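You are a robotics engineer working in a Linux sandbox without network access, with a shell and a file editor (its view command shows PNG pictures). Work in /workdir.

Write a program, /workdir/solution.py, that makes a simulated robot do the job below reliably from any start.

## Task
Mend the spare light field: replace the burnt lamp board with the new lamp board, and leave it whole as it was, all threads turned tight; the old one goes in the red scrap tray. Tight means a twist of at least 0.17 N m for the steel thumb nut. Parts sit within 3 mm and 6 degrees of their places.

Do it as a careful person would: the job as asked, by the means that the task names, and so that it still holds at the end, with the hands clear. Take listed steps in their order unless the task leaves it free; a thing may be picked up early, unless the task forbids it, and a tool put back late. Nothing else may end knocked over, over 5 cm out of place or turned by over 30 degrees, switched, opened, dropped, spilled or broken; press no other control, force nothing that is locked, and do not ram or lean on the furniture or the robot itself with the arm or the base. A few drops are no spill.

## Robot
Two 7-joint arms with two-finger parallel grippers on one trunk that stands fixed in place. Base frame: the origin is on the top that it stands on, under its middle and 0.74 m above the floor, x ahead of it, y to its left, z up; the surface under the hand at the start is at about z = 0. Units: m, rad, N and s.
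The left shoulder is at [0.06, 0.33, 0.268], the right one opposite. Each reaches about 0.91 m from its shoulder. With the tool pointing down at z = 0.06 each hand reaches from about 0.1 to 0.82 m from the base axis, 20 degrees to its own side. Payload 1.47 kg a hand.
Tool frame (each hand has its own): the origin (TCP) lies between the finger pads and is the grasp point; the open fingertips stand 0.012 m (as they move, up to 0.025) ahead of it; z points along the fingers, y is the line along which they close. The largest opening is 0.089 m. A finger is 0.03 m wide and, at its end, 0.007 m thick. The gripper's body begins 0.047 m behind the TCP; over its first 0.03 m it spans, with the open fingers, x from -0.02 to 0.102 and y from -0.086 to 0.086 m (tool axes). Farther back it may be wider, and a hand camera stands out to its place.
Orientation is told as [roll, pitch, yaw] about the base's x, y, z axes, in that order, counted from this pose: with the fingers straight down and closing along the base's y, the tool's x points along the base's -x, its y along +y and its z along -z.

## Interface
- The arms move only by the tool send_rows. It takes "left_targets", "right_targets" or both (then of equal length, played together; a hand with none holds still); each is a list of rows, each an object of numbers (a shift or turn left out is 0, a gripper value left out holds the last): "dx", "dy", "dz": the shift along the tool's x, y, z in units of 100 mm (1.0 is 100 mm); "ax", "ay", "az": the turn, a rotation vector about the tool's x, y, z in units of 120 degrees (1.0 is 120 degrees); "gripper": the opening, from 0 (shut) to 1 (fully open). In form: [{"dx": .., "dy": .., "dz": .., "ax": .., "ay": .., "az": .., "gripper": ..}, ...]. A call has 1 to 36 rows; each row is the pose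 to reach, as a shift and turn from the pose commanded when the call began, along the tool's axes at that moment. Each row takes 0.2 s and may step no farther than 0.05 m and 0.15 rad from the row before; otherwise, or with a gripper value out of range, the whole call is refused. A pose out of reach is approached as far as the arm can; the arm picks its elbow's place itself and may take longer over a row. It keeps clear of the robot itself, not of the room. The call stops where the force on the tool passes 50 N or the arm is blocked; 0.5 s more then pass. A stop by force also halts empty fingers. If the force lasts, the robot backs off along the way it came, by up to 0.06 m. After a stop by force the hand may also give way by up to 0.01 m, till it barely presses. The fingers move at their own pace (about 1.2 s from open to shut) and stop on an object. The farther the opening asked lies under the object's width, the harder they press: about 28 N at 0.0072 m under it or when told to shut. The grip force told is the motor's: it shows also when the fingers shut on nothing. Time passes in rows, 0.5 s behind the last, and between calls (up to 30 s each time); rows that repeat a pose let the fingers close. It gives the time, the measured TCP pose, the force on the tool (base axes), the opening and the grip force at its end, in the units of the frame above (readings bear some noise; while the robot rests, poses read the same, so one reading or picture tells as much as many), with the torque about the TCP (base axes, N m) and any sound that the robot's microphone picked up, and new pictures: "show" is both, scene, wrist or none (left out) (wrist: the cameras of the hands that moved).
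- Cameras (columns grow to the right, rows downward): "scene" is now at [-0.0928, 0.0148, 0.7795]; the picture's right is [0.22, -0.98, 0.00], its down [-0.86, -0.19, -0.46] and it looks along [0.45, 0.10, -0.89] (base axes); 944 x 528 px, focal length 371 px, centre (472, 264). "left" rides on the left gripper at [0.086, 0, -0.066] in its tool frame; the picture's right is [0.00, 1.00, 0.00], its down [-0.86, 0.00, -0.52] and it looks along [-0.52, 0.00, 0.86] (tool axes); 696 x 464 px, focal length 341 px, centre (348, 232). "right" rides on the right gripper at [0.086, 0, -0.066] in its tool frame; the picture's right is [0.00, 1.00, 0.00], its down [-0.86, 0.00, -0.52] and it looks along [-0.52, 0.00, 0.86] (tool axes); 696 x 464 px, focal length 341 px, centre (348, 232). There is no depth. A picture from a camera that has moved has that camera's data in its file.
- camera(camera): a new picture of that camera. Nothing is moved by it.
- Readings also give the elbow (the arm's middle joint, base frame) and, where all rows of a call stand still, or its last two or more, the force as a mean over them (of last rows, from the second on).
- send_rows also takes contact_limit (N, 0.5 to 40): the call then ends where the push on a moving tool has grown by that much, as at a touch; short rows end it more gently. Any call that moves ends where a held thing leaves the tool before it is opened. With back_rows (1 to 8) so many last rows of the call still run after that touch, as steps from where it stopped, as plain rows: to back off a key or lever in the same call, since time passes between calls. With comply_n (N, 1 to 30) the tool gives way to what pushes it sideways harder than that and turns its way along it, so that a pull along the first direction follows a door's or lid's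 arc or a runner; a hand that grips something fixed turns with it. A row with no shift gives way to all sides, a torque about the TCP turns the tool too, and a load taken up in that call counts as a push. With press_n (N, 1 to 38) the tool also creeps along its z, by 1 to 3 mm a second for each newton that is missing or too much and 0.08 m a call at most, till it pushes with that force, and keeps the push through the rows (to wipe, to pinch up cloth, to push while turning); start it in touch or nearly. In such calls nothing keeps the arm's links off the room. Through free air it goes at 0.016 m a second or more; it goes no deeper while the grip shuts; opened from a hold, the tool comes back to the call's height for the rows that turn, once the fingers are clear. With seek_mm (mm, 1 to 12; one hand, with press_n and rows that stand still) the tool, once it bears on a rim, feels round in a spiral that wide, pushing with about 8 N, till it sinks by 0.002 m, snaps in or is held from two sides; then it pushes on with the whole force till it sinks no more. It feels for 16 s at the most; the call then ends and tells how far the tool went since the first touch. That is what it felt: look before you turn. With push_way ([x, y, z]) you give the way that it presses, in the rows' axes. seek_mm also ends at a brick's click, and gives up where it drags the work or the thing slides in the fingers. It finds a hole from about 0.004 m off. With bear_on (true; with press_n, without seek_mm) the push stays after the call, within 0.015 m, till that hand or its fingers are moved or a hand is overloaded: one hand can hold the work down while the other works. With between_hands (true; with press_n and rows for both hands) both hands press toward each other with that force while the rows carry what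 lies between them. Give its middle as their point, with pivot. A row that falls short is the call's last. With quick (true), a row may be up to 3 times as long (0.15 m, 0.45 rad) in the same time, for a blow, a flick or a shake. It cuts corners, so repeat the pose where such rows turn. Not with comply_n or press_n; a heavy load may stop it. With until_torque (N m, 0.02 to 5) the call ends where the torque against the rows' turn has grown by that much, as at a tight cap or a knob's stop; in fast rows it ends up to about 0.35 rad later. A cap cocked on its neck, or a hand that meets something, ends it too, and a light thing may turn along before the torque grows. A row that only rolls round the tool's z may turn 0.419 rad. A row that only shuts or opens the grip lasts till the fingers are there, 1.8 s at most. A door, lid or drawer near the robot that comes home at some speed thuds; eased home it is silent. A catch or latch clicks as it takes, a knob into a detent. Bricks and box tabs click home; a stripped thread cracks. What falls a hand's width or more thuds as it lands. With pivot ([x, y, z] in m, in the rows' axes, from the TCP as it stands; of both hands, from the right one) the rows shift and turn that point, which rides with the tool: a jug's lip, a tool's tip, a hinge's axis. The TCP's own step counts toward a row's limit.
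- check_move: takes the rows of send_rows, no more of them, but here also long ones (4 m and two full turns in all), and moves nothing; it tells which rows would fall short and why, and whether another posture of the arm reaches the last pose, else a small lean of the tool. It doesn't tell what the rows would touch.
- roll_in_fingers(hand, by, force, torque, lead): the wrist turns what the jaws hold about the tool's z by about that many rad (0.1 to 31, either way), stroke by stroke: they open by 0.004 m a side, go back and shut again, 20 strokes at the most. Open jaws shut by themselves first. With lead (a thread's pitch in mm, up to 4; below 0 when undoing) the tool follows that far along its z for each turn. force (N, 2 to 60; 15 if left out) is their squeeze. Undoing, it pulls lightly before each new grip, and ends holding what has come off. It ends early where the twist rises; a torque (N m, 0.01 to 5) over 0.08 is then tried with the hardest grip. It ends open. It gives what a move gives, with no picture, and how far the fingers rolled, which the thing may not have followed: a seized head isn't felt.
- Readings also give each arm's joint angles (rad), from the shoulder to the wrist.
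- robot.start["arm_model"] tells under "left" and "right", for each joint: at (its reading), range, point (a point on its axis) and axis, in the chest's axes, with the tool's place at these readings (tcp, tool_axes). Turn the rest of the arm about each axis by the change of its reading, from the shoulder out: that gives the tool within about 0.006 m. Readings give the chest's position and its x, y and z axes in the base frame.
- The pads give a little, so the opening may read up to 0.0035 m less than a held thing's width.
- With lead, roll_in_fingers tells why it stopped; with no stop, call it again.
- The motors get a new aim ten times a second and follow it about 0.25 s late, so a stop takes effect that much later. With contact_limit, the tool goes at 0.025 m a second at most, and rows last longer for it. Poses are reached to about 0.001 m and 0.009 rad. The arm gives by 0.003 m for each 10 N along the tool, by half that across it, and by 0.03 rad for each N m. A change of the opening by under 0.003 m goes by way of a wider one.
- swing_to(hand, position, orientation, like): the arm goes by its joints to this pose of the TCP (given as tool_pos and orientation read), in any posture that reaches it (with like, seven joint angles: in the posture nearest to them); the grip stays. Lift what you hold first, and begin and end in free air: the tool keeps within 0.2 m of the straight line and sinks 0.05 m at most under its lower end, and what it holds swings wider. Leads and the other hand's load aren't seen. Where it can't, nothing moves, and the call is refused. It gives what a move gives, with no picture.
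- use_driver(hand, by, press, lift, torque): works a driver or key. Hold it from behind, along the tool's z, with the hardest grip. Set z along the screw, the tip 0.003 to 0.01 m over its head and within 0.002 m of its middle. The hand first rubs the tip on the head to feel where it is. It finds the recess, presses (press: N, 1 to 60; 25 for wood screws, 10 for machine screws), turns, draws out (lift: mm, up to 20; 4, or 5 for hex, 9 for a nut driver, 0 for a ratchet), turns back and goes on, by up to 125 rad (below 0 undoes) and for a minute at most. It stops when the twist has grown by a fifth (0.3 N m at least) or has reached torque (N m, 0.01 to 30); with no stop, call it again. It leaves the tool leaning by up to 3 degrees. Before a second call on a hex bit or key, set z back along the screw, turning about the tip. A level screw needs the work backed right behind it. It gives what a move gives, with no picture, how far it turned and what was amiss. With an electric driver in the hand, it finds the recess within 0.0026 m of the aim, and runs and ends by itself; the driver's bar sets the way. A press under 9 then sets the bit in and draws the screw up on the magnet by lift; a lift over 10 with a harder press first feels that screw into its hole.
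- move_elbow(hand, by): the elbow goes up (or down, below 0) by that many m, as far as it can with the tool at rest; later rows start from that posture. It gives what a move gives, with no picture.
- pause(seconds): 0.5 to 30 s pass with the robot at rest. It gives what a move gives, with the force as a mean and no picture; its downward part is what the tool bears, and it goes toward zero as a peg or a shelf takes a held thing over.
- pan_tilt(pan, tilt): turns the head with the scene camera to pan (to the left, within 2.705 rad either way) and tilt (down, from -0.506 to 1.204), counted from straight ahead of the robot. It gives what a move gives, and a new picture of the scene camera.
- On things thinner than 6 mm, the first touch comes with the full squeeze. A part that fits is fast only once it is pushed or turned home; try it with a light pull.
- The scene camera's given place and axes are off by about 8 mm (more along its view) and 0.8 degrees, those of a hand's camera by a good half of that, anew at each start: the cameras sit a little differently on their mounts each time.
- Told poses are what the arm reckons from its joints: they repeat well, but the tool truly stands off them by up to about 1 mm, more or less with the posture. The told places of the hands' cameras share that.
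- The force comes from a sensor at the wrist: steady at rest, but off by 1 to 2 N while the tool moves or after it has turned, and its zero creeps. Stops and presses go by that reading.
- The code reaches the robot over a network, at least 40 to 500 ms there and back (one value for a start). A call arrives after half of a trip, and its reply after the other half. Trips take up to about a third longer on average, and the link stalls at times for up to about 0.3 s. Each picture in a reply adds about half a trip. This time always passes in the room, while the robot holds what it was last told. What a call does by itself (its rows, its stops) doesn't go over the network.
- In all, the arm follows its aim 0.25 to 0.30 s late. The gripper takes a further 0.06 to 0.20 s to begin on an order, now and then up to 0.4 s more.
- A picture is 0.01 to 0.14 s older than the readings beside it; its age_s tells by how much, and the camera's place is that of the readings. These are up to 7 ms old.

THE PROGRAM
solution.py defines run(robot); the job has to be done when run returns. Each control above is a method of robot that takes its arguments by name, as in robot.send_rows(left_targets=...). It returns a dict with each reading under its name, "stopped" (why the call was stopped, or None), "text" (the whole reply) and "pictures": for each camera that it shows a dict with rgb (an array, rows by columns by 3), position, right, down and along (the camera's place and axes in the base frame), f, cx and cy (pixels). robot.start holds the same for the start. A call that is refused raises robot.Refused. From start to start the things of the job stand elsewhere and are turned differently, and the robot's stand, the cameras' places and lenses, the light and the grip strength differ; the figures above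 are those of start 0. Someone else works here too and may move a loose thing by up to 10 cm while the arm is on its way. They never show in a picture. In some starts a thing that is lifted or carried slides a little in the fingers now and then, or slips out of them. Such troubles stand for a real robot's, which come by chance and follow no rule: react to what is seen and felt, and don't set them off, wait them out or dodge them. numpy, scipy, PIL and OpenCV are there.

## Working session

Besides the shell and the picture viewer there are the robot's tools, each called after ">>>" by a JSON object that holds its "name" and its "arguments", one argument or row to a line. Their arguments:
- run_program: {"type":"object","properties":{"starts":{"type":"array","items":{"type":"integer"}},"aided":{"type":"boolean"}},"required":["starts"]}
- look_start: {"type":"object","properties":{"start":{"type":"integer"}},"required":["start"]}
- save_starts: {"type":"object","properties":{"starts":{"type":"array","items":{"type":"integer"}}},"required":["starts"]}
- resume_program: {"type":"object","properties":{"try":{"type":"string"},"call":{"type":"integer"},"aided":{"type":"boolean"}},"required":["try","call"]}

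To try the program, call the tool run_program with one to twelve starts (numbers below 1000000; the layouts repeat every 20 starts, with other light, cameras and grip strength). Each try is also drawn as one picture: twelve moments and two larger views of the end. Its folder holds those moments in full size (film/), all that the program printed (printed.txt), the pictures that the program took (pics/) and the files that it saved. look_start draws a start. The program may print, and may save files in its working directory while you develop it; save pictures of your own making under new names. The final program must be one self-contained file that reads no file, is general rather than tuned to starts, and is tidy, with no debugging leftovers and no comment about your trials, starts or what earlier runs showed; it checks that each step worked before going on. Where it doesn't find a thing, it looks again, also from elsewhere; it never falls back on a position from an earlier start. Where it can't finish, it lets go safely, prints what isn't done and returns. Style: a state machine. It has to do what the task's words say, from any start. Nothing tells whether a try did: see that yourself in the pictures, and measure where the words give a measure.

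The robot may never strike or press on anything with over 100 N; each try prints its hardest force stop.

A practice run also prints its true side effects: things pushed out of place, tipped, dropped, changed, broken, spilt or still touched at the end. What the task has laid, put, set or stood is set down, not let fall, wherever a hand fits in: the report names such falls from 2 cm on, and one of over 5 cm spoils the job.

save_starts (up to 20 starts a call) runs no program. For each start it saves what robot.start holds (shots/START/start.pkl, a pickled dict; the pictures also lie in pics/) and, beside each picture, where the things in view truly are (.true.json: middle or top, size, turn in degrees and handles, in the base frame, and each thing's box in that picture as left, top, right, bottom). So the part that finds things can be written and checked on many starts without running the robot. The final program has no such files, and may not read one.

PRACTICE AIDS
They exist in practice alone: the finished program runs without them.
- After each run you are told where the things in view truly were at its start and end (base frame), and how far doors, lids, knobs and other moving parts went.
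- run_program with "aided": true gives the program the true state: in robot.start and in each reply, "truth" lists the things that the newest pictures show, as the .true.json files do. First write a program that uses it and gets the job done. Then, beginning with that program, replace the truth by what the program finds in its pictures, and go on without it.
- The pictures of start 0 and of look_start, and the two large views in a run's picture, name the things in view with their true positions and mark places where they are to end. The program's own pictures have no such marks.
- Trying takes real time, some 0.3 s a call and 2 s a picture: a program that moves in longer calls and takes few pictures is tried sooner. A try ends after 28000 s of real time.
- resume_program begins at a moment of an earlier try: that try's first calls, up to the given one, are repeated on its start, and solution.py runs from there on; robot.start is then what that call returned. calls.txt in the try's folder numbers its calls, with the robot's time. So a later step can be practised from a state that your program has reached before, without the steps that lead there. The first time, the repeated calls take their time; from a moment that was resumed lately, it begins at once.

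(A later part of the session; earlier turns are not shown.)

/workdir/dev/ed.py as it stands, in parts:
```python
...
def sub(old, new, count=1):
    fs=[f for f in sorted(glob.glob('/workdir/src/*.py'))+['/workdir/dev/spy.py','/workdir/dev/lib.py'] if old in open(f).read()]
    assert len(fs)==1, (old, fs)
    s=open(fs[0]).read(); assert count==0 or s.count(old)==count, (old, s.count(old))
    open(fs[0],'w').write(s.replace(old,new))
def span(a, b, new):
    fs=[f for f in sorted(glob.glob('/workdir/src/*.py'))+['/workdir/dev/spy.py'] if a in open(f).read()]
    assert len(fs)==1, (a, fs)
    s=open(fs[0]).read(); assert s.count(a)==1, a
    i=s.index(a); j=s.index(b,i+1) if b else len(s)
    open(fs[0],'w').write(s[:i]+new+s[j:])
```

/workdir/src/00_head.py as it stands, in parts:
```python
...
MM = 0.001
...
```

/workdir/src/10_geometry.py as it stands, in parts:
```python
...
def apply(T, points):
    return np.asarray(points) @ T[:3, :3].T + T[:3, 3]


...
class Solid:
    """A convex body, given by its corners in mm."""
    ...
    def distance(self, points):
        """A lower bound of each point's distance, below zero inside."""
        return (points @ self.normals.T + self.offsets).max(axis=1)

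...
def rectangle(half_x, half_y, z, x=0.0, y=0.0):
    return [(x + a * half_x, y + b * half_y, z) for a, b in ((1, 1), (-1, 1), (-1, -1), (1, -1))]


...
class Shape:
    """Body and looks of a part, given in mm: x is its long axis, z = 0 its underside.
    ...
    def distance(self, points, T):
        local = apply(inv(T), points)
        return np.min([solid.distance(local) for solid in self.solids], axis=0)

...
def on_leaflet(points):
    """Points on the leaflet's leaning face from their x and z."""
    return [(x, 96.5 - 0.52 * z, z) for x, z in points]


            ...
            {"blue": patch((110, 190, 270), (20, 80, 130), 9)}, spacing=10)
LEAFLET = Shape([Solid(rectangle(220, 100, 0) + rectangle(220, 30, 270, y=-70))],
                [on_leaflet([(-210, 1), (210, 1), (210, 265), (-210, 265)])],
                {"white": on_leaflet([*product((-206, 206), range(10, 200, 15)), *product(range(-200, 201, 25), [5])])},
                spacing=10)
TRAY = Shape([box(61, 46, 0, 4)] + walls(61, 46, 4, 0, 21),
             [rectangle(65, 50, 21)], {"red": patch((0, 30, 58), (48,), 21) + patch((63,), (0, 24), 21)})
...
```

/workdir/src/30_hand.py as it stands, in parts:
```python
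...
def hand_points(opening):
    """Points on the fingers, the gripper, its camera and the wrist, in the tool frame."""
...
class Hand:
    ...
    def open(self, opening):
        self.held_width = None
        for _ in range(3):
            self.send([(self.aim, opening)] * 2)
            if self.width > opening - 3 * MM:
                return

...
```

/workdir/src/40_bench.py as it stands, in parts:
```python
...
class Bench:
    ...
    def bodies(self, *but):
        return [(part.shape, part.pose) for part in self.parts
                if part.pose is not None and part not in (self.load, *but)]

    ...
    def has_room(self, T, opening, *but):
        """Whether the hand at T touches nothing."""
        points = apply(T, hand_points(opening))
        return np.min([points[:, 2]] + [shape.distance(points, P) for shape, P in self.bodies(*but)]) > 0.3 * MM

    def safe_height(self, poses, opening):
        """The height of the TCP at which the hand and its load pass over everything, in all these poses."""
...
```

```bash
cd /workdir && cat src/50_job.py
```

```text
# ---------------------------------------------------------------- the job

THREAD = 0.0065         # how far a nut rises from tight until it is off the thread
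STUD_TOP = 0.053        # in the housing's frame
FIRM_TWIST = 0.28       # N m to which a nut is turned
LEAST_TWIST = 0.22      # the 0.17 N m asked for, and the wrist sensor's error on top
BOARD_RIM = 0.008       # height at which a board enters its seat
TRAY_FLOOR = 0.004
NUT_TCP = 0.028         # height of the TCP over a nut's underside while it is turned
NUDGES = [(0, 0), (0, 0), (0.9, 0), (-0.9, 0), (0, 0.9), (0, -0.9), (1, 1), (-1, -1), (1, -1), (-1, 1)]
ATTEMPTS = 8


class State(Enum):
    SURVEY = "find the light field and the kit"
    UNDO_FIRST_NUT = "undo the first thumb nut"
    UNDO_SECOND_NUT = "undo the second thumb nut"
    TAKE_OFF_FRAME = "take off the frame"
    TAKE_OFF_PANE = "take off the pane"
    SCRAP_BOARD = "lay the burnt lamp board in the scrap tray"
    FIT_BOARD = "fit the new lamp board"
    FIT_PANE = "put the pane back"
    FIT_FRAME = "put the frame back"
    FASTEN_FIRST_NUT = "turn the first thumb nut tight"
    FASTEN_SECOND_NUT = "turn the second thumb nut tight"
    CHECK = "check the finished work"


class Job:
    """Works through the states in order. A mishap leads by way of recover back into the same state."""

    def __init__(self, robot):
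        self.robot, self.hand = robot, Hand(robot)
        self.bench = bench = Bench(self.hand)
        self.pending = set(State)
        self.actions = {
            State.SURVEY: self.survey,
            State.UNDO_FIRST_NUT: partial(self.undo, bench.nuts[0]),
            State.UNDO_SECOND_NUT: partial(self.undo, bench.nuts[1]),
            State.TAKE_OFF_FRAME: partial(self.take_off, bench.frame),
            State.TAKE_OFF_PANE: partial(self.take_off, bench.pane),
            State.SCRAP_BOARD: self.scrap,
            State.FIT_BOARD: partial(self.mount, bench.new),
            State.FIT_PANE: partial(self.mount, bench.pane),
            State.FIT_FRAME: partial(self.mount, bench.frame),
            State.FASTEN_FIRST_NUT: partial(self.fasten, bench.nuts[0]),
            State.FASTEN_SECOND_NUT: partial(self.fasten, bench.nuts[1]),
            State.CHECK: self.check,
        }

    def run(self):
        attempts = Counter()
        while self.pending:
            state = next(state for state in State if state in self.pending)
            attempts[state] += 1
            if attempts[state] > ATTEMPTS:
                print("Not done:", "; ".join(state.value for state in State if state in self.pending))
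                return
            if self.attempt(self.actions[state], state.value):
                self.pending.remove(state)
            else:
                self.recover()
                self.reopen()
        print("Done: the light field is closed with the new lamp board, and the burnt one lies in the scrap tray.")

    def attempt(self, action, aim):
        """Run an action; tells whether it worked."""
        try:
            action()
        except (Mishap, self.robot.Refused, ValueError, cv2.error) as trouble:
            print(f"Could not {aim} yet: {trouble}")
            return False
        return True

    def recover(self):
        """Set down whatever is held, by touch alone, and bring the empty hand up into the clear."""
        bench, hand = self.bench, self.hand
        if bench.load and not hand.held_width:
            bench.load.lose(hand.tool @ bench.in_hand)
            bench.load = None
        if bench.load:
            self.attempt(lambda: bench.travel(raised(bench.tool_for(bench.free_spot()), 0.09)), "reach a free spot")
            self.attempt(lambda: hand.feel(at_height(hand.aim, KIT_TOP)), "set the part down")
        self.attempt(bench.let_go, "let go")
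        for nut in bench.nuts:
            nut.tumbled = not bench.seated(nut)
        if bench.kit.pose is not None:
            self.attempt(bench.withdraw, "withdraw the hand")

    def reopen(self):
        """Go through all the steps once more if a cover that was fitted no longer sits in its place."""
        for cover, state in ((self.bench.pane, State.FIT_PANE), (self.bench.frame, State.FIT_FRAME)):
            if state not in self.pending and not self.bench.seated(cover, above=3 * MM):
                self.pending = set(State) - {State.SURVEY}

    # -- finding the work

    def survey(self):
        bench, hand = self.bench, self.hand
        for part in bench.parts:
            part.pose = None
        self.find_kit()
        self.park_right_arm()
        bench.withdraw()
        views = bench.overview()
        rows, columns, clear = views[1].cells(views[1].project(apply(bench.kit.pose, KIT.spots * (0.8, 0.7, 1))))
        hand.kit_blue = np.median(views[1].blueness[rows, columns][clear])
        for view in views:
            view.kit_blue = hand.kit_blue
        level = KIT_TOP + bench.frame.seat[2, 3]
        frame, score = search(FRAME, views[1:2], area(bench.kit.pose[:2, 3], (0.2, 0.35)), level=level)[0]
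        if score < 0.5 * SEEN:
            raise Mishap("the light field is nowhere to be seen")
        self.calibrate(at_height(levelled(frame), level))
        for view in views:
            view.mounted(hand.mount)
        bench.kit.lay(search(KIT, views, area(bench.kit.pose[:2, 3], (0.04, 0.04)), level=0.0)[0][0])
        leaflet, score = search(LEAFLET, [view.without(bench.bodies()) for view in views],
                                area(bench.kit.pose[:2, 3], (0.35, 0.35)), level=0.0)[0]
        bench.leaflet.pose = at_height(levelled(leaflet), 0) if score > 0.5 * SEEN else None
        for part in (bench.tray, bench.new):
            if not bench.spot(part, views, bench.surroundings()):
                bench.locate(part)

    def find_kit(self):
        """Find the kit board with the head's camera, turning the head if need be."""
        for pan in (None, 0.0, 0.5, -0.5):
            reply = self.robot.start if pan is None else self.robot.pan_tilt(pan=pan, tilt=1.1)
            view = View(reply["pictures"]["scene"])
            T, score = search(KIT, [view], area((0.38, 0.0), (0.25, 0.4)), level=0.0)[0]
            if score > 0.7 * SEEN:
                self.bench.kit.lay(T)
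                return
        raise Mishap("the kit board is nowhere to be seen")

    def park_right_arm(self):
        aside = min(0.0, self.bench.kit.pose[1, 3] - 0.1)
        bearing = math.atan2(aside, 0.27)
        self.robot.swing_to(hand="right", position=[0.33, aside - 0.33, 0.38], orientation=[0, 0, bearing + math.pi],
                            like=[bearing, -0.55, 0.0, 2.1, 0.0, 1.55, 0.0])

    def calibrate(self, frame):
        """Look at the closed light field from all round, to learn its pose and that of the hand's camera."""
        bench, hand = self.bench, self.hand
        bench.frame.lay(frame)
        views = []
        for yaw, pitch, aside in ((0, 0.2, -0.06), (0, 0.2, 0.06), (WORK_YAW, 0.54, 0), (WORK_YAW, 0.1, -0.08),
                                  (WORK_YAW, 0, 0), (math.pi, 0.2, 0), (4.4, 0.2, 0)):
            hand.move(tool_pose(frame[:3, 3] + UP * 0.075, yaw, pitch=pitch) @ pose((0, aside, 0)))
            views.append(hand.look())
        frame, mount = calibrate(FRAME, frame, views, [])
        if min(agreement(FRAME, frame, [view.mounted(mount)]) for view in views) < SEEN:
            raise Mishap("the views of the light field do not agree")
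        hand.mount = mount
        bench.housing.lay(frame @ inv(bench.frame.seat))
        for part in (bench.burnt, bench.pane, bench.frame, *bench.nuts):
            part.lay(bench.seat(part))

    # -- taking apart

    def grip_nut(self, nut, turn):
        """Put the open fingers around a nut on its stud, ready to turn it that far; gives the tool's pose."""
        yaw = round(self.hand.middle_yaw(nut.pose) / NUT_FLAT) * NUT_FLAT - turn / 2
        nut.lay(levelled(nut.pose))
        self.bench.reach_for(nut, Grip(tool_pose(UP * NUT_TCP, yaw - WORK_YAW), NUT_WIDTH, NUT_OPENING, 0))
        return tool_pose(nut.pose[:3, 3] + UP * NUT_TCP, yaw)

    def turn_nut(self, nut, turn, strokes, hold=False, **options):
        """Turn a located nut on its stud stroke by stroke, and perhaps hold on to it; tells whether it was stopped."""
        start = self.grip_nut(nut, turn)
        lowest = self.bench.seat(nut)[2, 3] + NUT_TCP
        return any(self.hand.stroke(raised(start, count * turn * THREAD_LEAD), turn, (lowest, lowest + THREAD),
                                    hold and count == strokes - 1, **options) for count in range(strokes))

    def undo(self, nut):
        bench, hand = self.bench, self.hand
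        if bench.on_field(nut):
            bench.review()
            bench.locate_field()
        bench.locate(nut)
        if bench.on_field(nut):
            to_go = bench.seat(nut)[2, 3] + THREAD - nut.pose[2, 3]
            if self.turn_nut(nut, STROKE, max(2, math.ceil(to_go / (STROKE * THREAD_LEAD) + 0.7)), hold=True):
                raise Mishap("the hand was stopped while it turned the nut")
            hand.close(NUT_WIDTH)
            nut.lay(pose(hand.tool[:3, 3] - UP * NUT_TCP))
            bench.take_up(nut, 0.02)
            bench.put_aside()
            bench.locate(nut)
        bench.lay_free(nut)

    def take_off(self, cover):
        bench = self.bench
        if bench.on_field(cover):
            bench.review()
            bench.locate_field()
        else:
            bench.locate(cover)
        bench.lay_free(cover)

    def is_scrapped(self):
        """Look whether the burnt board lies on the floor of the tray."""
        bench = self.bench
        bench.locate(bench.burnt)
        return bench.burnt.is_at(raised(bench.tray.pose, TRAY_FLOOR), aside=0.008, above=3 * MM)

    def scrap(self):
        bench = self.bench
        if self.is_scrapped():
            return
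        bench.locate(bench.tray)
        bench.pick(bench.burnt)
        if bench.lower(raised(bench.tray.pose, TRAY_FLOOR)) > 5 * MM:
            raise Mishap("the burnt lamp board did not reach the tray's floor")
        bench.let_go()
        if not self.is_scrapped():
            raise Mishap("the burnt lamp board does not lie in the tray")

    # -- putting together

    def mount(self, part, short=0.0):
        """Put a part on its seat, or that much short of it."""
        bench, hand = self.bench, self.hand
        bench.locate(part)
        if bench.seated(part, above=short + 1.8 * MM):
            return
        bench.lay_free(part)
        bench.locate_field()
        goal = raised(bench.seat(part), short)
        entry = BOARD_RIM if part is bench.new else STUD_TOP - part.seat[2, 3] - short
        bench.pick(part)
        for nudge in NUDGES:
            if not bench.has_room(bench.tool_for(raised(goal, 2 * MM)), bench.opening):
                raise Mishap(f"the {part.name} sits badly in the hand")
            bench.lower(goal @ pose(np.r_[nudge, 0] * MM), entry)
            if part.is_at(goal, 3.5 * MM, max(3 * MM, entry - 9 * MM)):
                break
            hand.feel(raised(hand.tool, goal[2, 3] + entry + 4 * MM - part.shape.lowest(part.pose)), limit=6.0)
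        else:
            raise Mishap(f"the {part.name} does not go into its place")
        bench.let_go()
        part.lay(goal)
        bench.locate(part)
        if not bench.seated(part, above=short + 1.8 * MM):
            raise Mishap(f"the {part.name} does not sit in its place")

    def fasten(self, nut):
        bench = self.bench
        self.mount(nut, short=THREAD)
        before = nut.pose[2, 3]
        stopped = self.turn_nut(nut, -STROKE, 11, until_torque=0.12)
        bench.let_go()
        bench.locate_field()
        nut.lay(bench.seat(nut))
        bench.locate(nut)
        if not bench.seated(nut):
            if stopped and bench.on_field(nut) and nut.pose[2, 3] > before - MM:
                self.turn_nut(nut, STROKE, 2)
            raise Mishap("the nut did not run down its thread")
        self.pull_tight(nut)

    def pull_tight(self, nut):
        """Turn a run-down nut on in small steps until the wrist measures enough twist."""
        hand = self.hand
        self.grip_nut(nut, -2 * NUT_FLAT)
        rest, most = hand.twist, 0.0
        hand.close(NUT_WIDTH)
        for _ in range(25):
            hand.send([(hand.aim @ pose(yaw=0.05), None)])
            most = max(most, hand.twist - rest)
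            if most >= FIRM_TWIST:
                break
        self.bench.let_go()
        if most < LEAST_TWIST:
            raise Mishap(f"the nut took a twist of only {most:.2f} N m")

    def check(self):
        """Look over the finished work with the hand clear."""
        bench = self.bench
        bench.locate(bench.tray)
        if not self.is_scrapped():
            self.pending.add(State.SCRAP_BOARD)
            raise Mishap("the burnt lamp board has left the tray")
        bench.locate_field()
        for nut, state in zip(bench.nuts, (State.FASTEN_FIRST_NUT, State.FASTEN_SECOND_NUT)):
            bench.locate(nut)
            if not bench.seated(nut):
                self.pending.add(state)
                raise Mishap("a nut is not down on the frame")
        bench.withdraw()


def run(robot):
    Job(robot).run()
```

```bash
cd /workdir && cat dev/t10.py dev/lib.py dev/spy.py dev/inj.py dev/build.py dev/ed.py dev/sum.py dev/l.sh; ls runs | tail -30; du -sh runs; df -h /workdir | tail -1; free -m
```

```text
exec(open('dev/lib.py').read())
import resource
print('rss',resource.getrusage(0).ru_maxrss//1024)
o=[]
for run in runs('012','013','014'):
    vs,late=overviews(run); t=[t for v in vs for t in v.truth if 'leaflet' in t['name']][0]
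    T=pose((*t['centre'][:2],0),math.radians(t['yaw']+180))
    Q,q=search(LEAFLET,[v.without(late.B()) for v in vs],area(late.P['kit'][:2,3],(0.35,0.35)),level=0.0)[0]
    o.append('%s %.0f %.2f'%(((Q[:2,3]-T[:2,3])*1000).round(),math.degrees(yaw_of(inv(T)@Q)),q))
print(o)
print('rss',resource.getrusage(0).ru_maxrss//1024)
import glob, pickle, sys, os, time
exec(''.join(open(f).read() for f in sorted(glob.glob('/workdir/src/*.py'))))
from PIL import Image
np.set_printoptions(suppress=True, precision=2, linewidth=200)
def load(f, mount=np.eye(4), margin=4):
    d = pickle.load(open(f, 'rb'))
    if 'T' in d: T = d['T']
    else:
        T = np.eye(4); T[:3, :3] = d['R']; T[:3, 3] = d['p']
    v = View(d['pic'], T, inv(T) @ camera_pose(d['pic']), d['w']).mounted(d.get('mount', mount) if mount is None else mount, margin); v.truth = d['truth']; v.rgb = d['pic']['rgb']; v.name = f
    return v
def true_pose(v, name, k=0):
    c = [t for t in v.truth if name in t['name'] and 'centre' in t]
    if len(c) <= k: return None
    t = c[k]
    return pose([t['centre'][0], t['centre'][1], t['centre'][2] - t['size'][2] / 2 if t['tilt'] else t['foot_top_z'][0]], math.radians(t['yaw']))
def draw(v, items, k=2, crop=None, others=()):
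    im = cv2.resize(v.rgb, None, fx=k, fy=k, interpolation=cv2.INTER_CUBIC)
    cs, _ = cv2.findContours(cv2.resize((~v.clear).astype(np.uint8), None, fx=k, fy=k), cv2.RETR_LIST, cv2.CHAIN_APPROX_SIMPLE)
    cv2.drawContours(im, cs, -1, (255, 255, 0), 1)
    for shape, T in items:
        i, p, n, o = match_edges(v, shape, T, [b for b in items if b[1] is not T] + list(others), 2)
        for q, e in zip(p, o):
            cv2.circle(im, tuple(int(a) for a in np.rint((q + 0.5) * k - 0.5)), 1, (0, 255, 0) if abs(e) < 1 else (255, 0, 0), -1)
    if crop: im = im[crop[1] * k:crop[3] * k, crop[0] * k:crop[2] * k]
    return im
def save(ims, cols=2, f='/workdir/pics/a.png'):
    h, w = max(i.shape[0] for i in ims), max(i.shape[1] for i in ims)
    W = np.zeros((h * ((len(ims) + cols - 1) // cols), w * cols, 3), np.uint8)
    for k, i in enumerate(ims): W[(k // cols) * h:(k // cols) * h + i.shape[0], (k % cols) * w:(k % cols) * w + i.shape[1]] = i
    Image.fromarray(W).save(f)
def cal(run, pat='*_cal.pkl'):
    vs = [load(f) for f in sorted(glob.glob(f'/workdir/runs/{run}/{pat}'))]
    T = true_pose(vs[0], 'frame')
    others = [(NUT, T @ pose([0.068 * s, 0, 0.006])) for s in SIDES] + [(PANE, raised(T, -0.003))]
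    T1, m = fit_mount(FRAME, T, vs, np.eye(4), others, spans=(25, 20, 15, 12, 10, 7, 5, 3, 2, 2, 2))
    return vs, T, T1, m, others
NAMES=['kit','tray','housing','burnt','new','pane','frame','nut0','nut1','leaf']; SHAPES=[KIT,TRAY,HOUSING,BURNT_BOARD,NEW_BOARD,PANE,FRAME,NUT,NUT,LEAFLET]
def V(run,n):
    d=pickle.load(open('/workdir/runs/%s/v%04d.pkl'%(run,n),'rb')); d['pic']['rgb']=cv2.imdecode(d['pic']['rgb'],1)
    v=View(d['pic'],d['T'],d['lens'],d['w'],d['kb']).mounted(d['mount']); v.truth=d['truth']; v.rgb=d['pic']['rgb']; v.d=d
    v.P=dict(zip(NAMES,d['parts']+[None]))
    if d['load'] is not None: v.P[NAMES[d['load']]]=d['T']@d['in_hand']
    v.B=lambda *but:[(s,v.P[n]) for s,n in zip(SHAPES,NAMES) if v.P[n] is not None and n not in but]
    return v
def nums(run): return [int(f[-8:-4]) for f in sorted(glob.glob('/workdir/runs/%s/v*.pkl'%run))]
def overviews(run):
    N=nums(run); late=V(run,N[16]); vs=[V(run,n) for n in N[:3]]
    for v in vs: v.mounted(late.d['mount']); v.kit_blue=late.d['kb']
    return vs,late
def runs(*pre):
    R={}
    for p in pre:
        for d in glob.glob('/workdir/runs/%s_*'%p): R[int(d.split('start')[1])]=d.split('/')[-1]
    return [R[k] for k in sorted(R)]


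# ======================= dev only
import pickle, time, builtins, traceback
np.set_printoptions(suppress=True, precision=2, linewidth=200)
_f = open('log.txt', 'w')
G = dict(t=0, n=0, truth=[], pic=0, job=None)
def log(*a): builtins.print('%6.1f #%d' % (G['t'], G['n']), *a, file=_f, flush=True)
def print(*a):
    builtins.print(*a); log('PRINT', *a)
    if 'Could not' in str(a[0]):
        G['bad'] = G.get('bad', 0) + 1
        if G['bad'] >= G.get('maxbad', 99): raise SystemError
TN = {'kit board': 'kit', 'scrap tray': 'red scrap', 'housing': 'housing', 'burnt lamp board': 'burnt', 'new lamp board': 'new', 'pane': 'pane', 'frame': 'field frame', 'thumb nut': 'nut'}
SN = {LEAFLET: 'leaflet', KIT: 'kit', TRAY: 'red scrap', HOUSING: 'housing', BURNT_BOARD: 'burnt', NEW_BOARD: 'new', PANE: 'pane', FRAME: 'field frame', NUT: 'nut'}
def err(shape, T):
    if T is None: return 'none'
    m = shape.middle(T); s = '%s %s y%.1f t%.1f' % (SN[shape], (m * 1000).round(1), math.degrees(yaw_of(T)), math.degrees(tilt_of(T)))
    c = [t for t in G['truth'] if SN[shape] in t['name'] and 'centre' in t]
    if c:
        t = min(c, key=lambda t: norm(m - t['centre']))
        s += ' ERR %s y%s t%s' % (((m - t['centre']) * 1000).round(1), t['yaw'], t['tilt'])
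    return s
class Spy:
    def __init__(s, r): s.r = r; s.start = r.start; s.Refused = r.Refused
    def __getattr__(s, name):
        def call(**k):
            if name == 'send_rows' and 'inject' in G: G['inject'](s.r, k)
            G['n'] += 1
            rep = getattr(s.r, name)(**k)
            G['t'] = rep.get('time_s', G['t'])
            if rep.get('truth'): G['truth'] = rep['truth']
            if 'left' in (rep.get('pictures') or {}):
                h, b = G['job'].hand, G['job'].bench; p = dict(rep['pictures']['left']); p['rgb'] = cv2.imencode('.png', p['rgb'])[1]; o = rep['left_orientation']
                pickle.dump(dict(pic=p, T=tool_pose(rep['left_tool_pos'], o[2], o[0], o[1]), lens=h.lens, w=rep['left_grip_width'], mount=h.mount, kb=h.kit_blue, truth=rep.get('truth'), parts=[q.pose for q in b.parts], load=b.parts.index(b.load) if b.load else None, in_hand=b.in_hand), open('v%04d.pkl' % G['n'], 'wb'))
            if name == 'check_move':
                if 'short' in rep['text']: log('   check', rep['text'][:200])
            elif 'left_tool_pos' in rep:
                log('      .', name[:4], len(k.get('left_targets', [])), {a: b for a, b in k.items() if np.isscalar(b)} or '', 'p', (np.array(rep['left_tool_pos']) * 1000).round(1), 'o', rep['left_orientation'], 'F', rep['left_contact_force'], 'Tz', rep['left_torque'][2], 'w', rep['left_grip_width'], 'q', np.round(rep['left_joint angles'], 1), 'el', rep['left_elbow'],
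                    ('STOP ' + rep['stopped'][:90]) if rep['stopped'] else '', [a + ' ' + str(rep[a])[:60] for a in rep if 'reach' in a or 'sound' in a or 'hardest' in a or 'heard' in a] or '')
            return rep
        return call
def after(owner, name, fn, before=None):
    old = owner[name] if isinstance(owner, dict) else getattr(owner, name)
    def new(*a, **k):
        if before: before(*a, **k)
        r = old(*a, **k)
        if fn: fn(r, *a, **k)
        return r
    if isinstance(owner, dict): owner[name] = new
    else: setattr(owner, name, new)
after(globals(), 'refine', lambda r, shape, T, views, *a, **k: len(a) > 1 and log('      r%d' % len(views), err(shape, r[0]), 'q%.2f' % r[1]))
after(globals(), 'search', lambda r, shape, *a, **k: r and r[0][1] > 0.2 and log('      s', err(shape, r[0][0]), 'q%.2f' % r[0][1]))
after(globals(), 'calibrate', lambda r, shape, T, views, o: log('   calib', err(shape, r[0]), to_vector(r[1]) * 1000, np.array([agreement(shape, r[0], [v.mounted(r[1])]) for v in views])))
after(Bench, 'confirm', lambda r, b, p, g: log('  seen', err(p.shape, p.pose), 'q%.2f' % agreement(p.shape, p.pose, b.recent_views(p), b.bodies(p))) if r else log('  NOT CONFIRMED', err(p.shape, g)))
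after(Bench, 'locate_field', lambda r, b: log('  field', err(HOUSING, b.housing.pose)))
after(Bench, 'reach_for', lambda r, b, p, g: log('  reached', err(p.shape, p.pose), 'cost %.2f' % g.cost, to_vector(g.tool)[:3] * 1000))
after(Bench, 'look_in_hand', lambda r, b: log('  in hand', b.in_hand[:3, 3] * 1000, np.degrees(tool_angles(inv(b.in_hand))), err(b.load.shape, b.load.pose)))
after(Bench, 'lower', lambda r, b, g, *a: log('  lowered %.1f' % (r * 1000), 'goal', g[:3, 3] * 1000, 'off', (b.load.pose[:3, 3] - g[:3, 3]) * 1000, 'tilt %.1f' % math.degrees(tilt_of(b.load.pose))))
for n in ('survey', 'undo', 'take_off', 'scrap', 'mount', 'fasten', 'check', 'recover', 'pull_tight'):
    after(Job, n, None, (lambda n: lambda j, *a, **k: log('STATE', n, getattr(a[0], 'name', '') if a else ''))(n))
def snapshot(job):
    h, b = job.hand, job.bench
    pickle.dump(dict(mount=h.mount.tolist(), kb=float(h.kit_blue), lens=h.lens.tolist(), parts=[None if p.pose is None else p.pose.tolist() for p in b.parts], pending=[s.name for s in job.pending]), open('s%04d.pkl' % G['n'], 'wb'))
def run(robot):
    spy = Spy(robot)
    if RESUME: spy.start = dict(robot.pause(seconds=0.5), pictures=robot.camera(camera='left')['pictures'])
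    job = G['job'] = Job(spy)
    if RESUME:
        G['n'] = RESUME['n'] + 2
        job.hand.mount, job.hand.kit_blue = np.array(RESUME['mount']), RESUME['kb']
        for p, T in zip(job.bench.parts, RESUME['parts']): p.pose = None if T is None else np.array(T)
        job.pending = {State[n] for n in RESUME['pending']}
    for s in State: after(job.actions, s, None, lambda: snapshot(job))
    if 'setup' in G: G['setup'](job, robot)
    t = time.process_time()
    try: job.run()
    except SystemError: print('dev stop')
    except Exception: print(traceback.format_exc()[-900:])
    import resource; log('END cpu', time.process_time() - t, 'rss', resource.getrusage(0).ru_maxrss // 1024)
G['maxbad'] = 13
def _setup(job, robot):
    G['rng'] = np.random.default_rng(int(robot.start['pictures']['scene']['rgb'].sum()) + int(time.time()) // 600)
    G['drops'] = 0; G['due'] = None
G['setup'] = _setup
def _plan(b, part, by):
    r = G['rng']; G['due'] = None
    if G['drops'] < G.get('maxdrops', 4) and not part.tumbled and r.random() < G.get('p', {}).get(part.shape, 0.35):
        G['due'] = int(r.choice([0, 0, 0, 1, 1, 1, 1, 2, 3]))
after(Bench, 'take_up', None, _plan)
def _inject(robot, k):
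    b = G['job'].bench
    if G['due'] is None or not b.load or not b.hand.held_width or 'show' in k or 'contact_limit' in k: return
    G['due'] -= 1
    if G['due'] >= 0: return
    G['due'] = None; G['drops'] += 1
    rows = [dict(r) for r in k['left_targets']]; i = int(G['rng'].integers(len(rows)))
    rows = (rows + [dict(rows[-1]) for _ in range(4)])[:min(i + 4, 34)]
    for r in rows[min(i, 30):]: r['gripper'] = (b.hand.held_width + 0.009) / FULL_OPENING
    k['left_targets'] = rows + [dict(rows[-1], gripper=0)] * 2
    log('INJECT drop', b.load.name, i)
G['inject'] = _inject
"""build.py [final] | [dev] [resume=runs/X/sNNNN.pkl] [extra files]"""
import sys, glob, pickle, re
s = ''.join(open(f).read() for f in sorted(glob.glob('/workdir/src/*.py')))
if 'final' not in sys.argv:
    r = [a[7:] for a in sys.argv if a.startswith('resume=')]
    s += '\nRESUME = %r\n' % (dict(pickle.load(open(r[0], 'rb')), n=int(r[0][-8:-4])) if r else None) + open('/workdir/dev/spy.py').read()
    s += ''.join(open(a).read() for a in sys.argv[1:] if a.endswith('.py'))
open('/workdir/solution.py', 'w').write(s)
compile(s, 'solution.py', 'exec')
import glob
def sub(old, new, count=1):
    fs=[f for f in sorted(glob.glob('/workdir/src/*.py'))+['/workdir/dev/spy.py','/workdir/dev/lib.py'] if old in open(f).read()]
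    assert len(fs)==1, (old, fs)
    s=open(fs[0]).read(); assert count==0 or s.count(old)==count, (old, s.count(old))
    open(fs[0],'w').write(s.replace(old,new))
def span(a, b, new):
    fs=[f for f in sorted(glob.glob('/workdir/src/*.py'))+['/workdir/dev/spy.py'] if a in open(f).read()]
    assert len(fs)==1, (a, fs)
    s=open(fs[0]).read(); assert s.count(a)==1, a
    i=s.index(a); j=s.index(b,i+1) if b else len(s)
    open(fs[0],'w').write(s[:i]+new+s[j:])
"""sum.py runprefix : short summary of each run"""
import sys,glob,re,numpy as np
for d in sorted(glob.glob('/workdir/runs/%s_*'%sys.argv[1]),key=lambda s:int(s.split('start')[1].split('_')[0])):
    L=open(d+'/log.txt').read().splitlines(); st=''; out=[]; el=[]; tz=[]; q=[]; F=0; z0=None
    for l in L:
        if 'STATE' in l:
            st=l.split('STATE')[1].strip()
            if st.startswith('mount'): out.append('|'+st.split()[1][:3])
            if st.startswith('pull_tight'): tz.append(0)
        if '      . ' in l:
            el.append(eval(re.search(r' el (\[[^]]*\])',l)[1])); F=max(F,np.linalg.norm(eval(re.search(r' F (\[[^]]*\])',l)[1])))
            if st.startswith('pull_tight'): tz[-1]=max(tz[-1],float(re.search(r'Tz (\S+)',l)[1]))
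        if 'reached' in l and 'cost' in l: z0=None
        if 'in hand [' in l:
            z=np.array(re.search(r'in hand \[([^]]*)\]',l)[1].split(),float)
            if z0 is not None and np.linalg.norm(z-z0)>2.5: out.append('slid%s%s'%(l.split()[1],(z-z0).round().astype(int)))
            z0=z
        if 'lowered' in l and (st.startswith('mount') or float(l.split('lowered')[1].split()[0])>2.2): out.append('%.0f'%float(l.split('lowered')[1].split()[0]))
        if '  seen' in l: q.append((float(l.split(' q')[-1]),l.split()[3]+l.split()[1]))
        if 'PRINT' in l and 'Done:' not in l: out.append('<%s %s>'%(l.split()[1],l.split(':',1)[-1].strip().replace('the part slipped out of the fingers','slip').replace('the ','')[:50]))
        if 'NOT CONF' in l: out.append('NC'+l.split()[1])
        if 'INJECT' in l: out.append('INJ-'+l.split()[4][:3])
        if 'Done:' in l: out.append('DONE')
    print(d.split('/')[-1],L[-1].split()[0],'el %.2f'%np.min(el,0)[2],'F%.0f'%F,'tz',tz,'q',sorted(q)[:1],' '.join(out))
#!/bin/bash
# l.sh run from to [all]
awk -v a=$2 -v b=$3 '{n=substr($2,2)+0; if(n>=a && n<=b) print}' /workdir/runs/$1/log.txt | if [ -z "$4" ]; then grep -v -E '^ *[0-9.]+ #[0-9]+       [.rs]'; else cat; fi | sed -E 's/ +/ /g; s/ el \[[^]]*\]//' | cut -c1-220
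013_start12
013_start13
013_start14
013_start15
013_start4
013_start5
013_start6
013_start7
013_start8
013_start9
014_start11
014_start14
014_start16
014_start17
014_start18
014_start19
014_start3
014_start8
015_start0
015_start1
015_start10
015_start11
015_start13
015_start14
015_start17
015_start2
015_start3
015_start5
015_start8
015_start9
4.8G	runs
/dev/vda        252G  6.2G   75G   8% /
               total        used        free      shared  buff/cache   available
Mem:            3984         373        3101          13         744        3610
Swap:              0           0           0
```

```bash
cd /workdir && cat > /tmp/e.py <<'EOF'
exec(open('dev/ed.py').read())
span('LEAFLET = Shape(','TRAY = Shape(','''LEAFLET = Shape([Solid(on_leaflet(product((-215, 215), (0, 270))) + rectangle(215, 96.5, 0))],
                [on_leaflet([(-210, 1), (210, 1), (210, 265), (-210, 265)])],
                {"white": on_leaflet([*product((-206, 206), range(10, 200, 15)), *product(range(-200, 201, 25), [5])])},
                spacing=10)
''')
EOF
python /tmp/e.py; time python dev/t10.py
```

```text
rss 90
['[0. 2.] 1 0.64', '[ 1. -0.] -0 0.56', '[-0. -0.] 0 0.62', '[2. 1.] 0 0.60', '[ 1. -9.] -0 0.64', '[ 1. -1.] -0 0.66', '[2. 0.] -0 0.60', '[2. 1.] -0 0.63', '[ 1. -1.] -0 0.68', '[1. 1.] 0 0.62', '[1. 1.] -0 0.68', '[ 2. -0.] -0 0.67', '[ 2. -2.] -0 0.52', '[ 1. -1.] -0 0.59', '[2. 1.] 0 0.62', '[ 2. -0.] 0 0.59', '[2. 1.] 0 0.56', '[2. 0.] -0 0.59', '[2. 1.] 0 0.62', '[ 1. -1.] 0 0.57']
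rss 412
real	0m49.422s
user	1m30.993s
sys	0m0.417s
```

```bash
cd /workdir && cat > /tmp/e.py <<'EOF'
exec(open('dev/ed.py').read())
sub('''        points = apply(T, hand_points(opening))
        return np.min([points[:, 2]] + [shape.distance(points, P) for shape, P in self.bodies(*but)]) > 0.3 * MM
''','''        points = apply(T, hand_points(opening))
        return points[:, 2].min() > 0.3 * MM and all(
            shape.distance(points, P).min() > (6 if shape is LEAFLET else 0.3) * MM for shape, P in self.bodies(*but))
''')
EOF
python /tmp/e.py; cat dev/stop4.py; python dev/build.py dev dev/stop4.py && python dev/t9.py | tail -5; cp -r src src_v4
```

```text
G['maxbad'] = 6
[ 0.43 -0.04  0.04]
[0.3  0.03] 0.4714786842468282
[0.36 0.09] 0.7419209047170123
[ 0.35 -0.04] 0.6754598591114651
[ 0.32 -0.02] 0.4790979988536236
```

>>> {"name": "run_program", "arguments": {
  "starts": [20,21,22,23,24,25,26,27],
  "aided": true
}}

```text
start 20: the program ran to its end; ended at 1151 s after 550 calls; force stops 0; side effects: none; picture: runs/016_start20/film.png
truly, at the start (base frame, m): light field housing middle [0.238, 0.045, 0.036], turned -90.0 degrees; new lamp board middle [0.394, 0.263, 0.018], turned -56.0 degrees; opal pane middle [0.238, 0.045, 0.049], turned -90.0 degrees; wooden field frame middle [0.238, 0.045, 0.054], turned -90.0 degrees; steel thumb nut middle [0.238, 0.113, 0.057], turned -90.0 degrees; steel thumb nut middle [0.238, -0.023, 0.057], turned -90.0 degrees; scrap tray top [0.225, -0.155, 0.013], turned 90.0 degrees; light field leaflet middle [0.573, 0.098, 0.133], turned -90.0 degrees; red scrap tray middle [0.225, -0.155, 0.02], turned -90.0 degrees; repair kit board middle [0.3, 0.045, 0.005], turned -90.0 degrees
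truly, at the end (base frame, m): light field housing middle [0.237, 0.046, 0.036], turned -90.0 degrees; opal pane middle [0.237, 0.045, 0.049], turned -90.0 degrees; wooden field frame middle [0.238, 0.046, 0.054], turned -90.0 degrees; steel thumb nut middle [0.237, 0.114, 0.057], turned -156.0 degrees; steel thumb nut middle [0.237, -0.022, 0.057], turned -77.0 degrees; burnt lamp board middle [0.226, -0.155, 0.022], turned -90.0 degrees; scrap tray top [0.225, -0.155, 0.013], turned 90.0 degrees; repair kit board middle [0.3, 0.045, 0.005], turned -90.0 degrees; light field leaflet middle [0.573, 0.098, 0.133], turned -90.0 degrees; red scrap tray middle [0.225, -0.155, 0.02], turned -90.0 degrees
Could not turn the first thumb nut tight yet: the thumb nut is no longer where it was
Done: the light field is closed with the new lamp board, and the burnt one lies in the scrap tray.

start 21: the program ran to its end; ended at 1166 s after 605 calls; force stops 0; side effects: none; picture: runs/016_start21/film.png
truly, at the start (base frame, m): light field housing middle [0.238, 0.045, 0.036], turned -90.0 degrees; new lamp board middle [0.396, 0.262, 0.018], turned -112.0 degrees; opal pane middle [0.238, 0.045, 0.049], turned -90.0 degrees; wooden field frame middle [0.238, 0.045, 0.054], turned -90.0 degrees; steel thumb nut middle [0.238, 0.113, 0.057], turned -90.0 degrees; steel thumb nut middle [0.238, -0.023, 0.057], turned -90.0 degrees; scrap tray top [0.225, -0.155, 0.013], turned 90.0 degrees; light field leaflet middle [0.562, -0.002, 0.133], turned -92.0 degrees; repair kit board middle [0.3, 0.045, 0.005], turned -90.0 degrees; red scrap tray middle [0.225, -0.155, 0.02], turned -90.0 degrees
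truly, at the end (base frame, m): light field housing middle [0.238, 0.045, 0.036], turned -90.0 degrees; opal pane middle [0.238, 0.044, 0.049], turned -90.0 degrees; wooden field frame middle [0.238, 0.044, 0.054], turned -90.0 degrees; steel thumb nut middle [0.239, 0.113, 0.057], turned 94.0 degrees; steel thumb nut middle [0.237, -0.023, 0.057], turned -145.0 degrees; burnt lamp board middle [0.224, -0.155, 0.022], turned -90.0 degrees; scrap tray top [0.225, -0.155, 0.013], turned 90.0 degrees; repair kit board middle [0.3, 0.045, 0.005], turned -90.0 degrees; light field leaflet middle [0.562, -0.002, 0.133], turned -92.0 degrees; red scrap tray middle [0.225, -0.155, 0.02], turned -90.0 degrees
Could not undo the second thumb nut yet: the part slipped out of the fingers
Could not turn the first thumb nut tight yet: the part slipped out of the fingers
Could not turn the first thumb nut tight yet: the thumb nut is no longer where it was
Done: the light field is closed with the new lamp board, and the burnt one lies in the scrap tray.

start 22: the program ran to its end; ended at 1169 s after 540 calls; force stops 0; side effects: none; picture: runs/016_start22/film.png
truly, at the start (base frame, m): light field housing middle [0.288, -0.005, 0.036], turned -90.0 degrees; new lamp board middle [0.449, 0.28, 0.017], turned 98.0 degrees; opal pane middle [0.288, -0.005, 0.049], turned -90.0 degrees; wooden field frame middle [0.288, -0.005, 0.054], turned -90.0 degrees; steel thumb nut middle [0.288, 0.063, 0.057], turned -90.0 degrees; steel thumb nut middle [0.288, -0.073, 0.057], turned -90.0 degrees; scrap tray top [0.275, -0.205, 0.013], turned 90.0 degrees; red scrap tray middle [0.275, -0.205, 0.02], turned -90.0 degrees; light field leaflet middle [0.617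, -0.062, 0.133], turned -88.0 degrees; repair kit board middle [0.35, -0.005, 0.005], turned -90.0 degrees
truly, at the end (base frame, m): light field housing middle [0.288, -0.005, 0.036], turned -90.0 degrees; opal pane middle [0.288, -0.005, 0.049], turned -90.0 degrees; wooden field frame middle [0.288, -0.005, 0.054], turned -90.0 degrees; steel thumb nut middle [0.288, 0.063, 0.057], turned -123.0 degrees; steel thumb nut middle [0.288, -0.073, 0.057], turned 123.0 degrees; burnt lamp board middle [0.275, -0.206, 0.022], turned -90.0 degrees; scrap tray top [0.275, -0.205, 0.013], turned 90.0 degrees; repair kit board middle [0.35, -0.005, 0.005], turned -90.0 degrees; light field leaflet middle [0.617, -0.062, 0.133], turned -88.0 degrees; red scrap tray middle [0.275, -0.205, 0.02], turned -90.0 degrees
Could not fit the new lamp board yet: the new lamp board is no longer where it was
Done: the light field is closed with the new lamp board, and the burnt one lies in the scrap tray.

start 23: the program ran to its end; ended at 924 s after 511 calls; force stops 0; side effects: none; picture: runs/016_start23/film.png
truly, at the start (base frame, m): light field housing middle [0.238, 0.045, 0.036], turned -90.0 degrees; new lamp board middle [0.388, 0.141, 0.018], turned 165.0 degrees; opal pane middle [0.238, 0.045, 0.049], turned -90.0 degrees; wooden field frame middle [0.238, 0.045, 0.054], turned -90.0 degrees; steel thumb nut middle [0.238, 0.113, 0.057], turned -90.0 degrees; steel thumb nut middle [0.238, -0.023, 0.057], turned -90.0 degrees; scrap tray top [0.225, -0.155, 0.013], turned 90.0 degrees; light field leaflet middle [0.565, 0.053, 0.133], turned -89.0 degrees; red scrap tray middle [0.225, -0.155, 0.02], turned -90.0 degrees; repair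 kit board middle [0.3, 0.045, 0.005], turned -90.0 degrees
truly, at the end (base frame, m): light field housing middle [0.238, 0.045, 0.036], turned -90.0 degrees; opal pane middle [0.239, 0.045, 0.049], turned -90.0 degrees; wooden field frame middle [0.238, 0.046, 0.054], turned -90.0 degrees; steel thumb nut middle [0.238, 0.113, 0.057], turned -105.0 degrees; steel thumb nut middle [0.238, -0.023, 0.057], turned -91.0 degrees; burnt lamp board middle [0.225, -0.155, 0.022], turned -90.0 degrees; scrap tray top [0.225, -0.155, 0.013], turned 90.0 degrees; repair kit board middle [0.3, 0.045, 0.005], turned -90.0 degrees; light field leaflet middle [0.565, 0.053, 0.133], turned -89.0 degrees; red scrap tray middle [0.225, -0.155, 0.02], turned -90.0 degrees
Done: the light field is closed with the new lamp board, and the burnt one lies in the scrap tray.

start 24: the program ran to its end; ended at 1003 s after 528 calls; force stops 0; side effects: none; picture: runs/016_start24/film.png
truly, at the start (base frame, m): light field housing middle [0.238, 0.045, 0.036], turned -90.0 degrees; new lamp board middle [0.389, 0.125, 0.018], turned -104.0 degrees; opal pane middle [0.238, 0.045, 0.049], turned -90.0 degrees; wooden field frame middle [0.238, 0.045, 0.054], turned -90.0 degrees; steel thumb nut middle [0.238, 0.113, 0.057], turned -90.0 degrees; steel thumb nut middle [0.238, -0.023, 0.057], turned -90.0 degrees; scrap tray top [0.225, -0.155, 0.013], turned 90.0 degrees; light field leaflet middle [0.57, 0.019, 0.133], turned -87.0 degrees; red scrap tray middle [0.225, -0.155, 0.02], turned -90.0 degrees; repair kit board middle [0.3, 0.045, 0.005], turned -90.0 degrees
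truly, at the end (base frame, m): light field housing middle [0.238, 0.046, 0.036], turned -90.0 degrees; opal pane middle [0.238, 0.046, 0.049], turned -90.0 degrees; wooden field frame middle [0.238, 0.047, 0.054], turned -90.0 degrees; steel thumb nut middle [0.238, 0.114, 0.057], turned 75.0 degrees; steel thumb nut middle [0.238, -0.022, 0.057], turned 164.0 degrees; burnt lamp board middle [0.225, -0.155, 0.022], turned -90.0 degrees; scrap tray top [0.225, -0.155, 0.013], turned 90.0 degrees; repair kit board middle [0.3, 0.045, 0.005], turned -90.0 degrees; light field leaflet middle [0.57, 0.019, 0.133], turned -87.0 degrees; red scrap tray middle [0.225, -0.155, 0.02], turned -90.0 degrees
Done: the light field is closed with the new lamp board, and the burnt one lies in the scrap tray.

start 25: the program ran to its end; ended at 578 s after 301 calls; force stops 0; side effects: frame nut is still touched; picture: runs/016_start25/film.png
truly, at the start (base frame, m): light field housing middle [0.288, 0.095, 0.036], turned -90.0 degrees; new lamp board middle [0.438, 0.249, 0.018], turned 69.0 degrees; opal pane middle [0.288, 0.095, 0.049], turned -90.0 degrees; wooden field frame middle [0.288, 0.095, 0.054], turned -90.0 degrees; steel thumb nut middle [0.288, 0.163, 0.057], turned -90.0 degrees; steel thumb nut middle [0.288, 0.027, 0.057], turned -90.0 degrees; scrap tray top [0.275, -0.105, 0.013], turned 90.0 degrees; red scrap tray middle [0.275, -0.105, 0.02], turned -90.0 degrees; light field leaflet middle [0.628, 0.129, 0.133], turned -90.0 degrees; repair kit board middle [0.35, 0.095, 0.005], turned -90.0 degrees
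truly, at the end (base frame, m): light field housing middle [0.288, 0.096, 0.036], turned -88.0 degrees; new lamp board middle [0.438, 0.249, 0.018], turned 69.0 degrees; opal pane middle [0.288, 0.096, 0.049], turned -88.0 degrees; wooden field frame middle [0.288, 0.096, 0.054], turned -88.0 degrees; steel thumb nut middle [0.287, 0.164, 0.084], turned -153.0 degrees; steel thumb nut middle [0.369, -0.032, 0.016], turned -130.0 degrees; scrap tray top [0.275, -0.105, 0.013], turned 90.0 degrees; repair kit board middle [0.35, 0.095, 0.005], turned -90.0 degrees; red scrap tray middle [0.275, -0.105, 0.02], turned -90.0 degrees; light field leaflet middle [0.628, 0.129, 0.133], turned -90.0 degrees
Could not undo the second thumb nut yet: there is no free spot for the thumb nut
Could not reach a free spot yet: there is no free spot for the thumb nut
Could not undo the second thumb nut yet: the thumb nut does not come free
Could not undo the second thumb nut yet: there is no free spot for the thumb nut
Could not reach a free spot yet: there is no free spot for the thumb nut
Could not undo the second thumb nut yet: there is no free spot for the thumb nut
dev stop

start 26: the program ran to its end; ended at 1033 s after 499 calls; force stops 0; side effects: none; picture: runs/016_start26/film.png
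truly, at the start (base frame, m): light field housing middle [0.238, 0.045, 0.036], turned -90.0 degrees; new lamp board middle [0.394, 0.328, 0.018], turned -78.0 degrees; opal pane middle [0.238, 0.045, 0.049], turned -90.0 degrees; wooden field frame middle [0.238, 0.045, 0.054], turned -90.0 degrees; steel thumb nut middle [0.238, 0.113, 0.057], turned -90.0 degrees; steel thumb nut middle [0.238, -0.023, 0.057], turned -90.0 degrees; scrap tray top [0.225, -0.155, 0.013], turned 90.0 degrees; light field leaflet middle [0.582, 0.018, 0.133], turned -90.0 degrees; repair kit board middle [0.3, 0.045, 0.005], turned -90.0 degrees; red scrap tray middle [0.225, -0.155, 0.02], turned -90.0 degrees
truly, at the end (base frame, m): light field housing middle [0.238, 0.046, 0.036], turned -90.0 degrees; opal pane middle [0.238, 0.045, 0.049], turned -90.0 degrees; wooden field frame middle [0.238, 0.046, 0.054], turned -90.0 degrees; steel thumb nut middle [0.238, 0.114, 0.057], turned -105.0 degrees; steel thumb nut middle [0.238, -0.022, 0.057], turned 165.0 degrees; burnt lamp board middle [0.225, -0.155, 0.022], turned -90.0 degrees; scrap tray top [0.225, -0.155, 0.013], turned 90.0 degrees; repair kit board middle [0.3, 0.045, 0.005], turned -90.0 degrees; light field leaflet middle [0.582, 0.018, 0.133], turned -90.0 degrees; red scrap tray middle [0.225, -0.155, 0.02], turned -90.0 degrees
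Done: the light field is closed with the new lamp board, and the burnt one lies in the scrap tray.

start 27: the program ran to its end; ended at 989 s after 562 calls; force stops 0; side effects: none; picture: runs/016_start27/film.png
truly, at the start (base frame, m): light field housing middle [0.238, 0.045, 0.036], turned -90.0 degrees; new lamp board middle [0.386, 0.025, 0.018], turned 101.0 degrees; opal pane middle [0.238, 0.045, 0.049], turned -90.0 degrees; wooden field frame middle [0.238, 0.045, 0.054], turned -90.0 degrees; steel thumb nut middle [0.238, 0.113, 0.057], turned -90.0 degrees; steel thumb nut middle [0.238, -0.023, 0.057], turned -90.0 degrees; scrap tray top [0.225, -0.155, 0.013], turned 90.0 degrees; light field leaflet middle [0.573, 0.021, 0.133], turned -91.0 degrees; repair kit board middle [0.3, 0.045, 0.005], turned -90.0 degrees; red scrap tray middle [0.225, -0.155, 0.02], turned -90.0 degrees
truly, at the end (base frame, m): light field housing middle [0.238, 0.045, 0.036], turned -90.0 degrees; opal pane middle [0.239, 0.045, 0.049], turned -90.0 degrees; wooden field frame middle [0.238, 0.046, 0.054], turned -90.0 degrees; steel thumb nut middle [0.238, 0.113, 0.057], turned -161.0 degrees; steel thumb nut middle [0.238, -0.023, 0.057], turned 126.0 degrees; burnt lamp board middle [0.225, -0.155, 0.022], turned -90.0 degrees; scrap tray top [0.225, -0.155, 0.013], turned 90.0 degrees; repair kit board middle [0.3, 0.045, 0.005], turned -90.0 degrees; light field leaflet middle [0.573, 0.021, 0.133], turned -91.0 degrees; red scrap tray middle [0.225, -0.155, 0.02], turned -90.0 degrees
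Could not find the light field and the kit yet: the views of the light field do not agree
Done: the light field is closed with the new lamp board, and the burnt one lies in the scrap tray.
```

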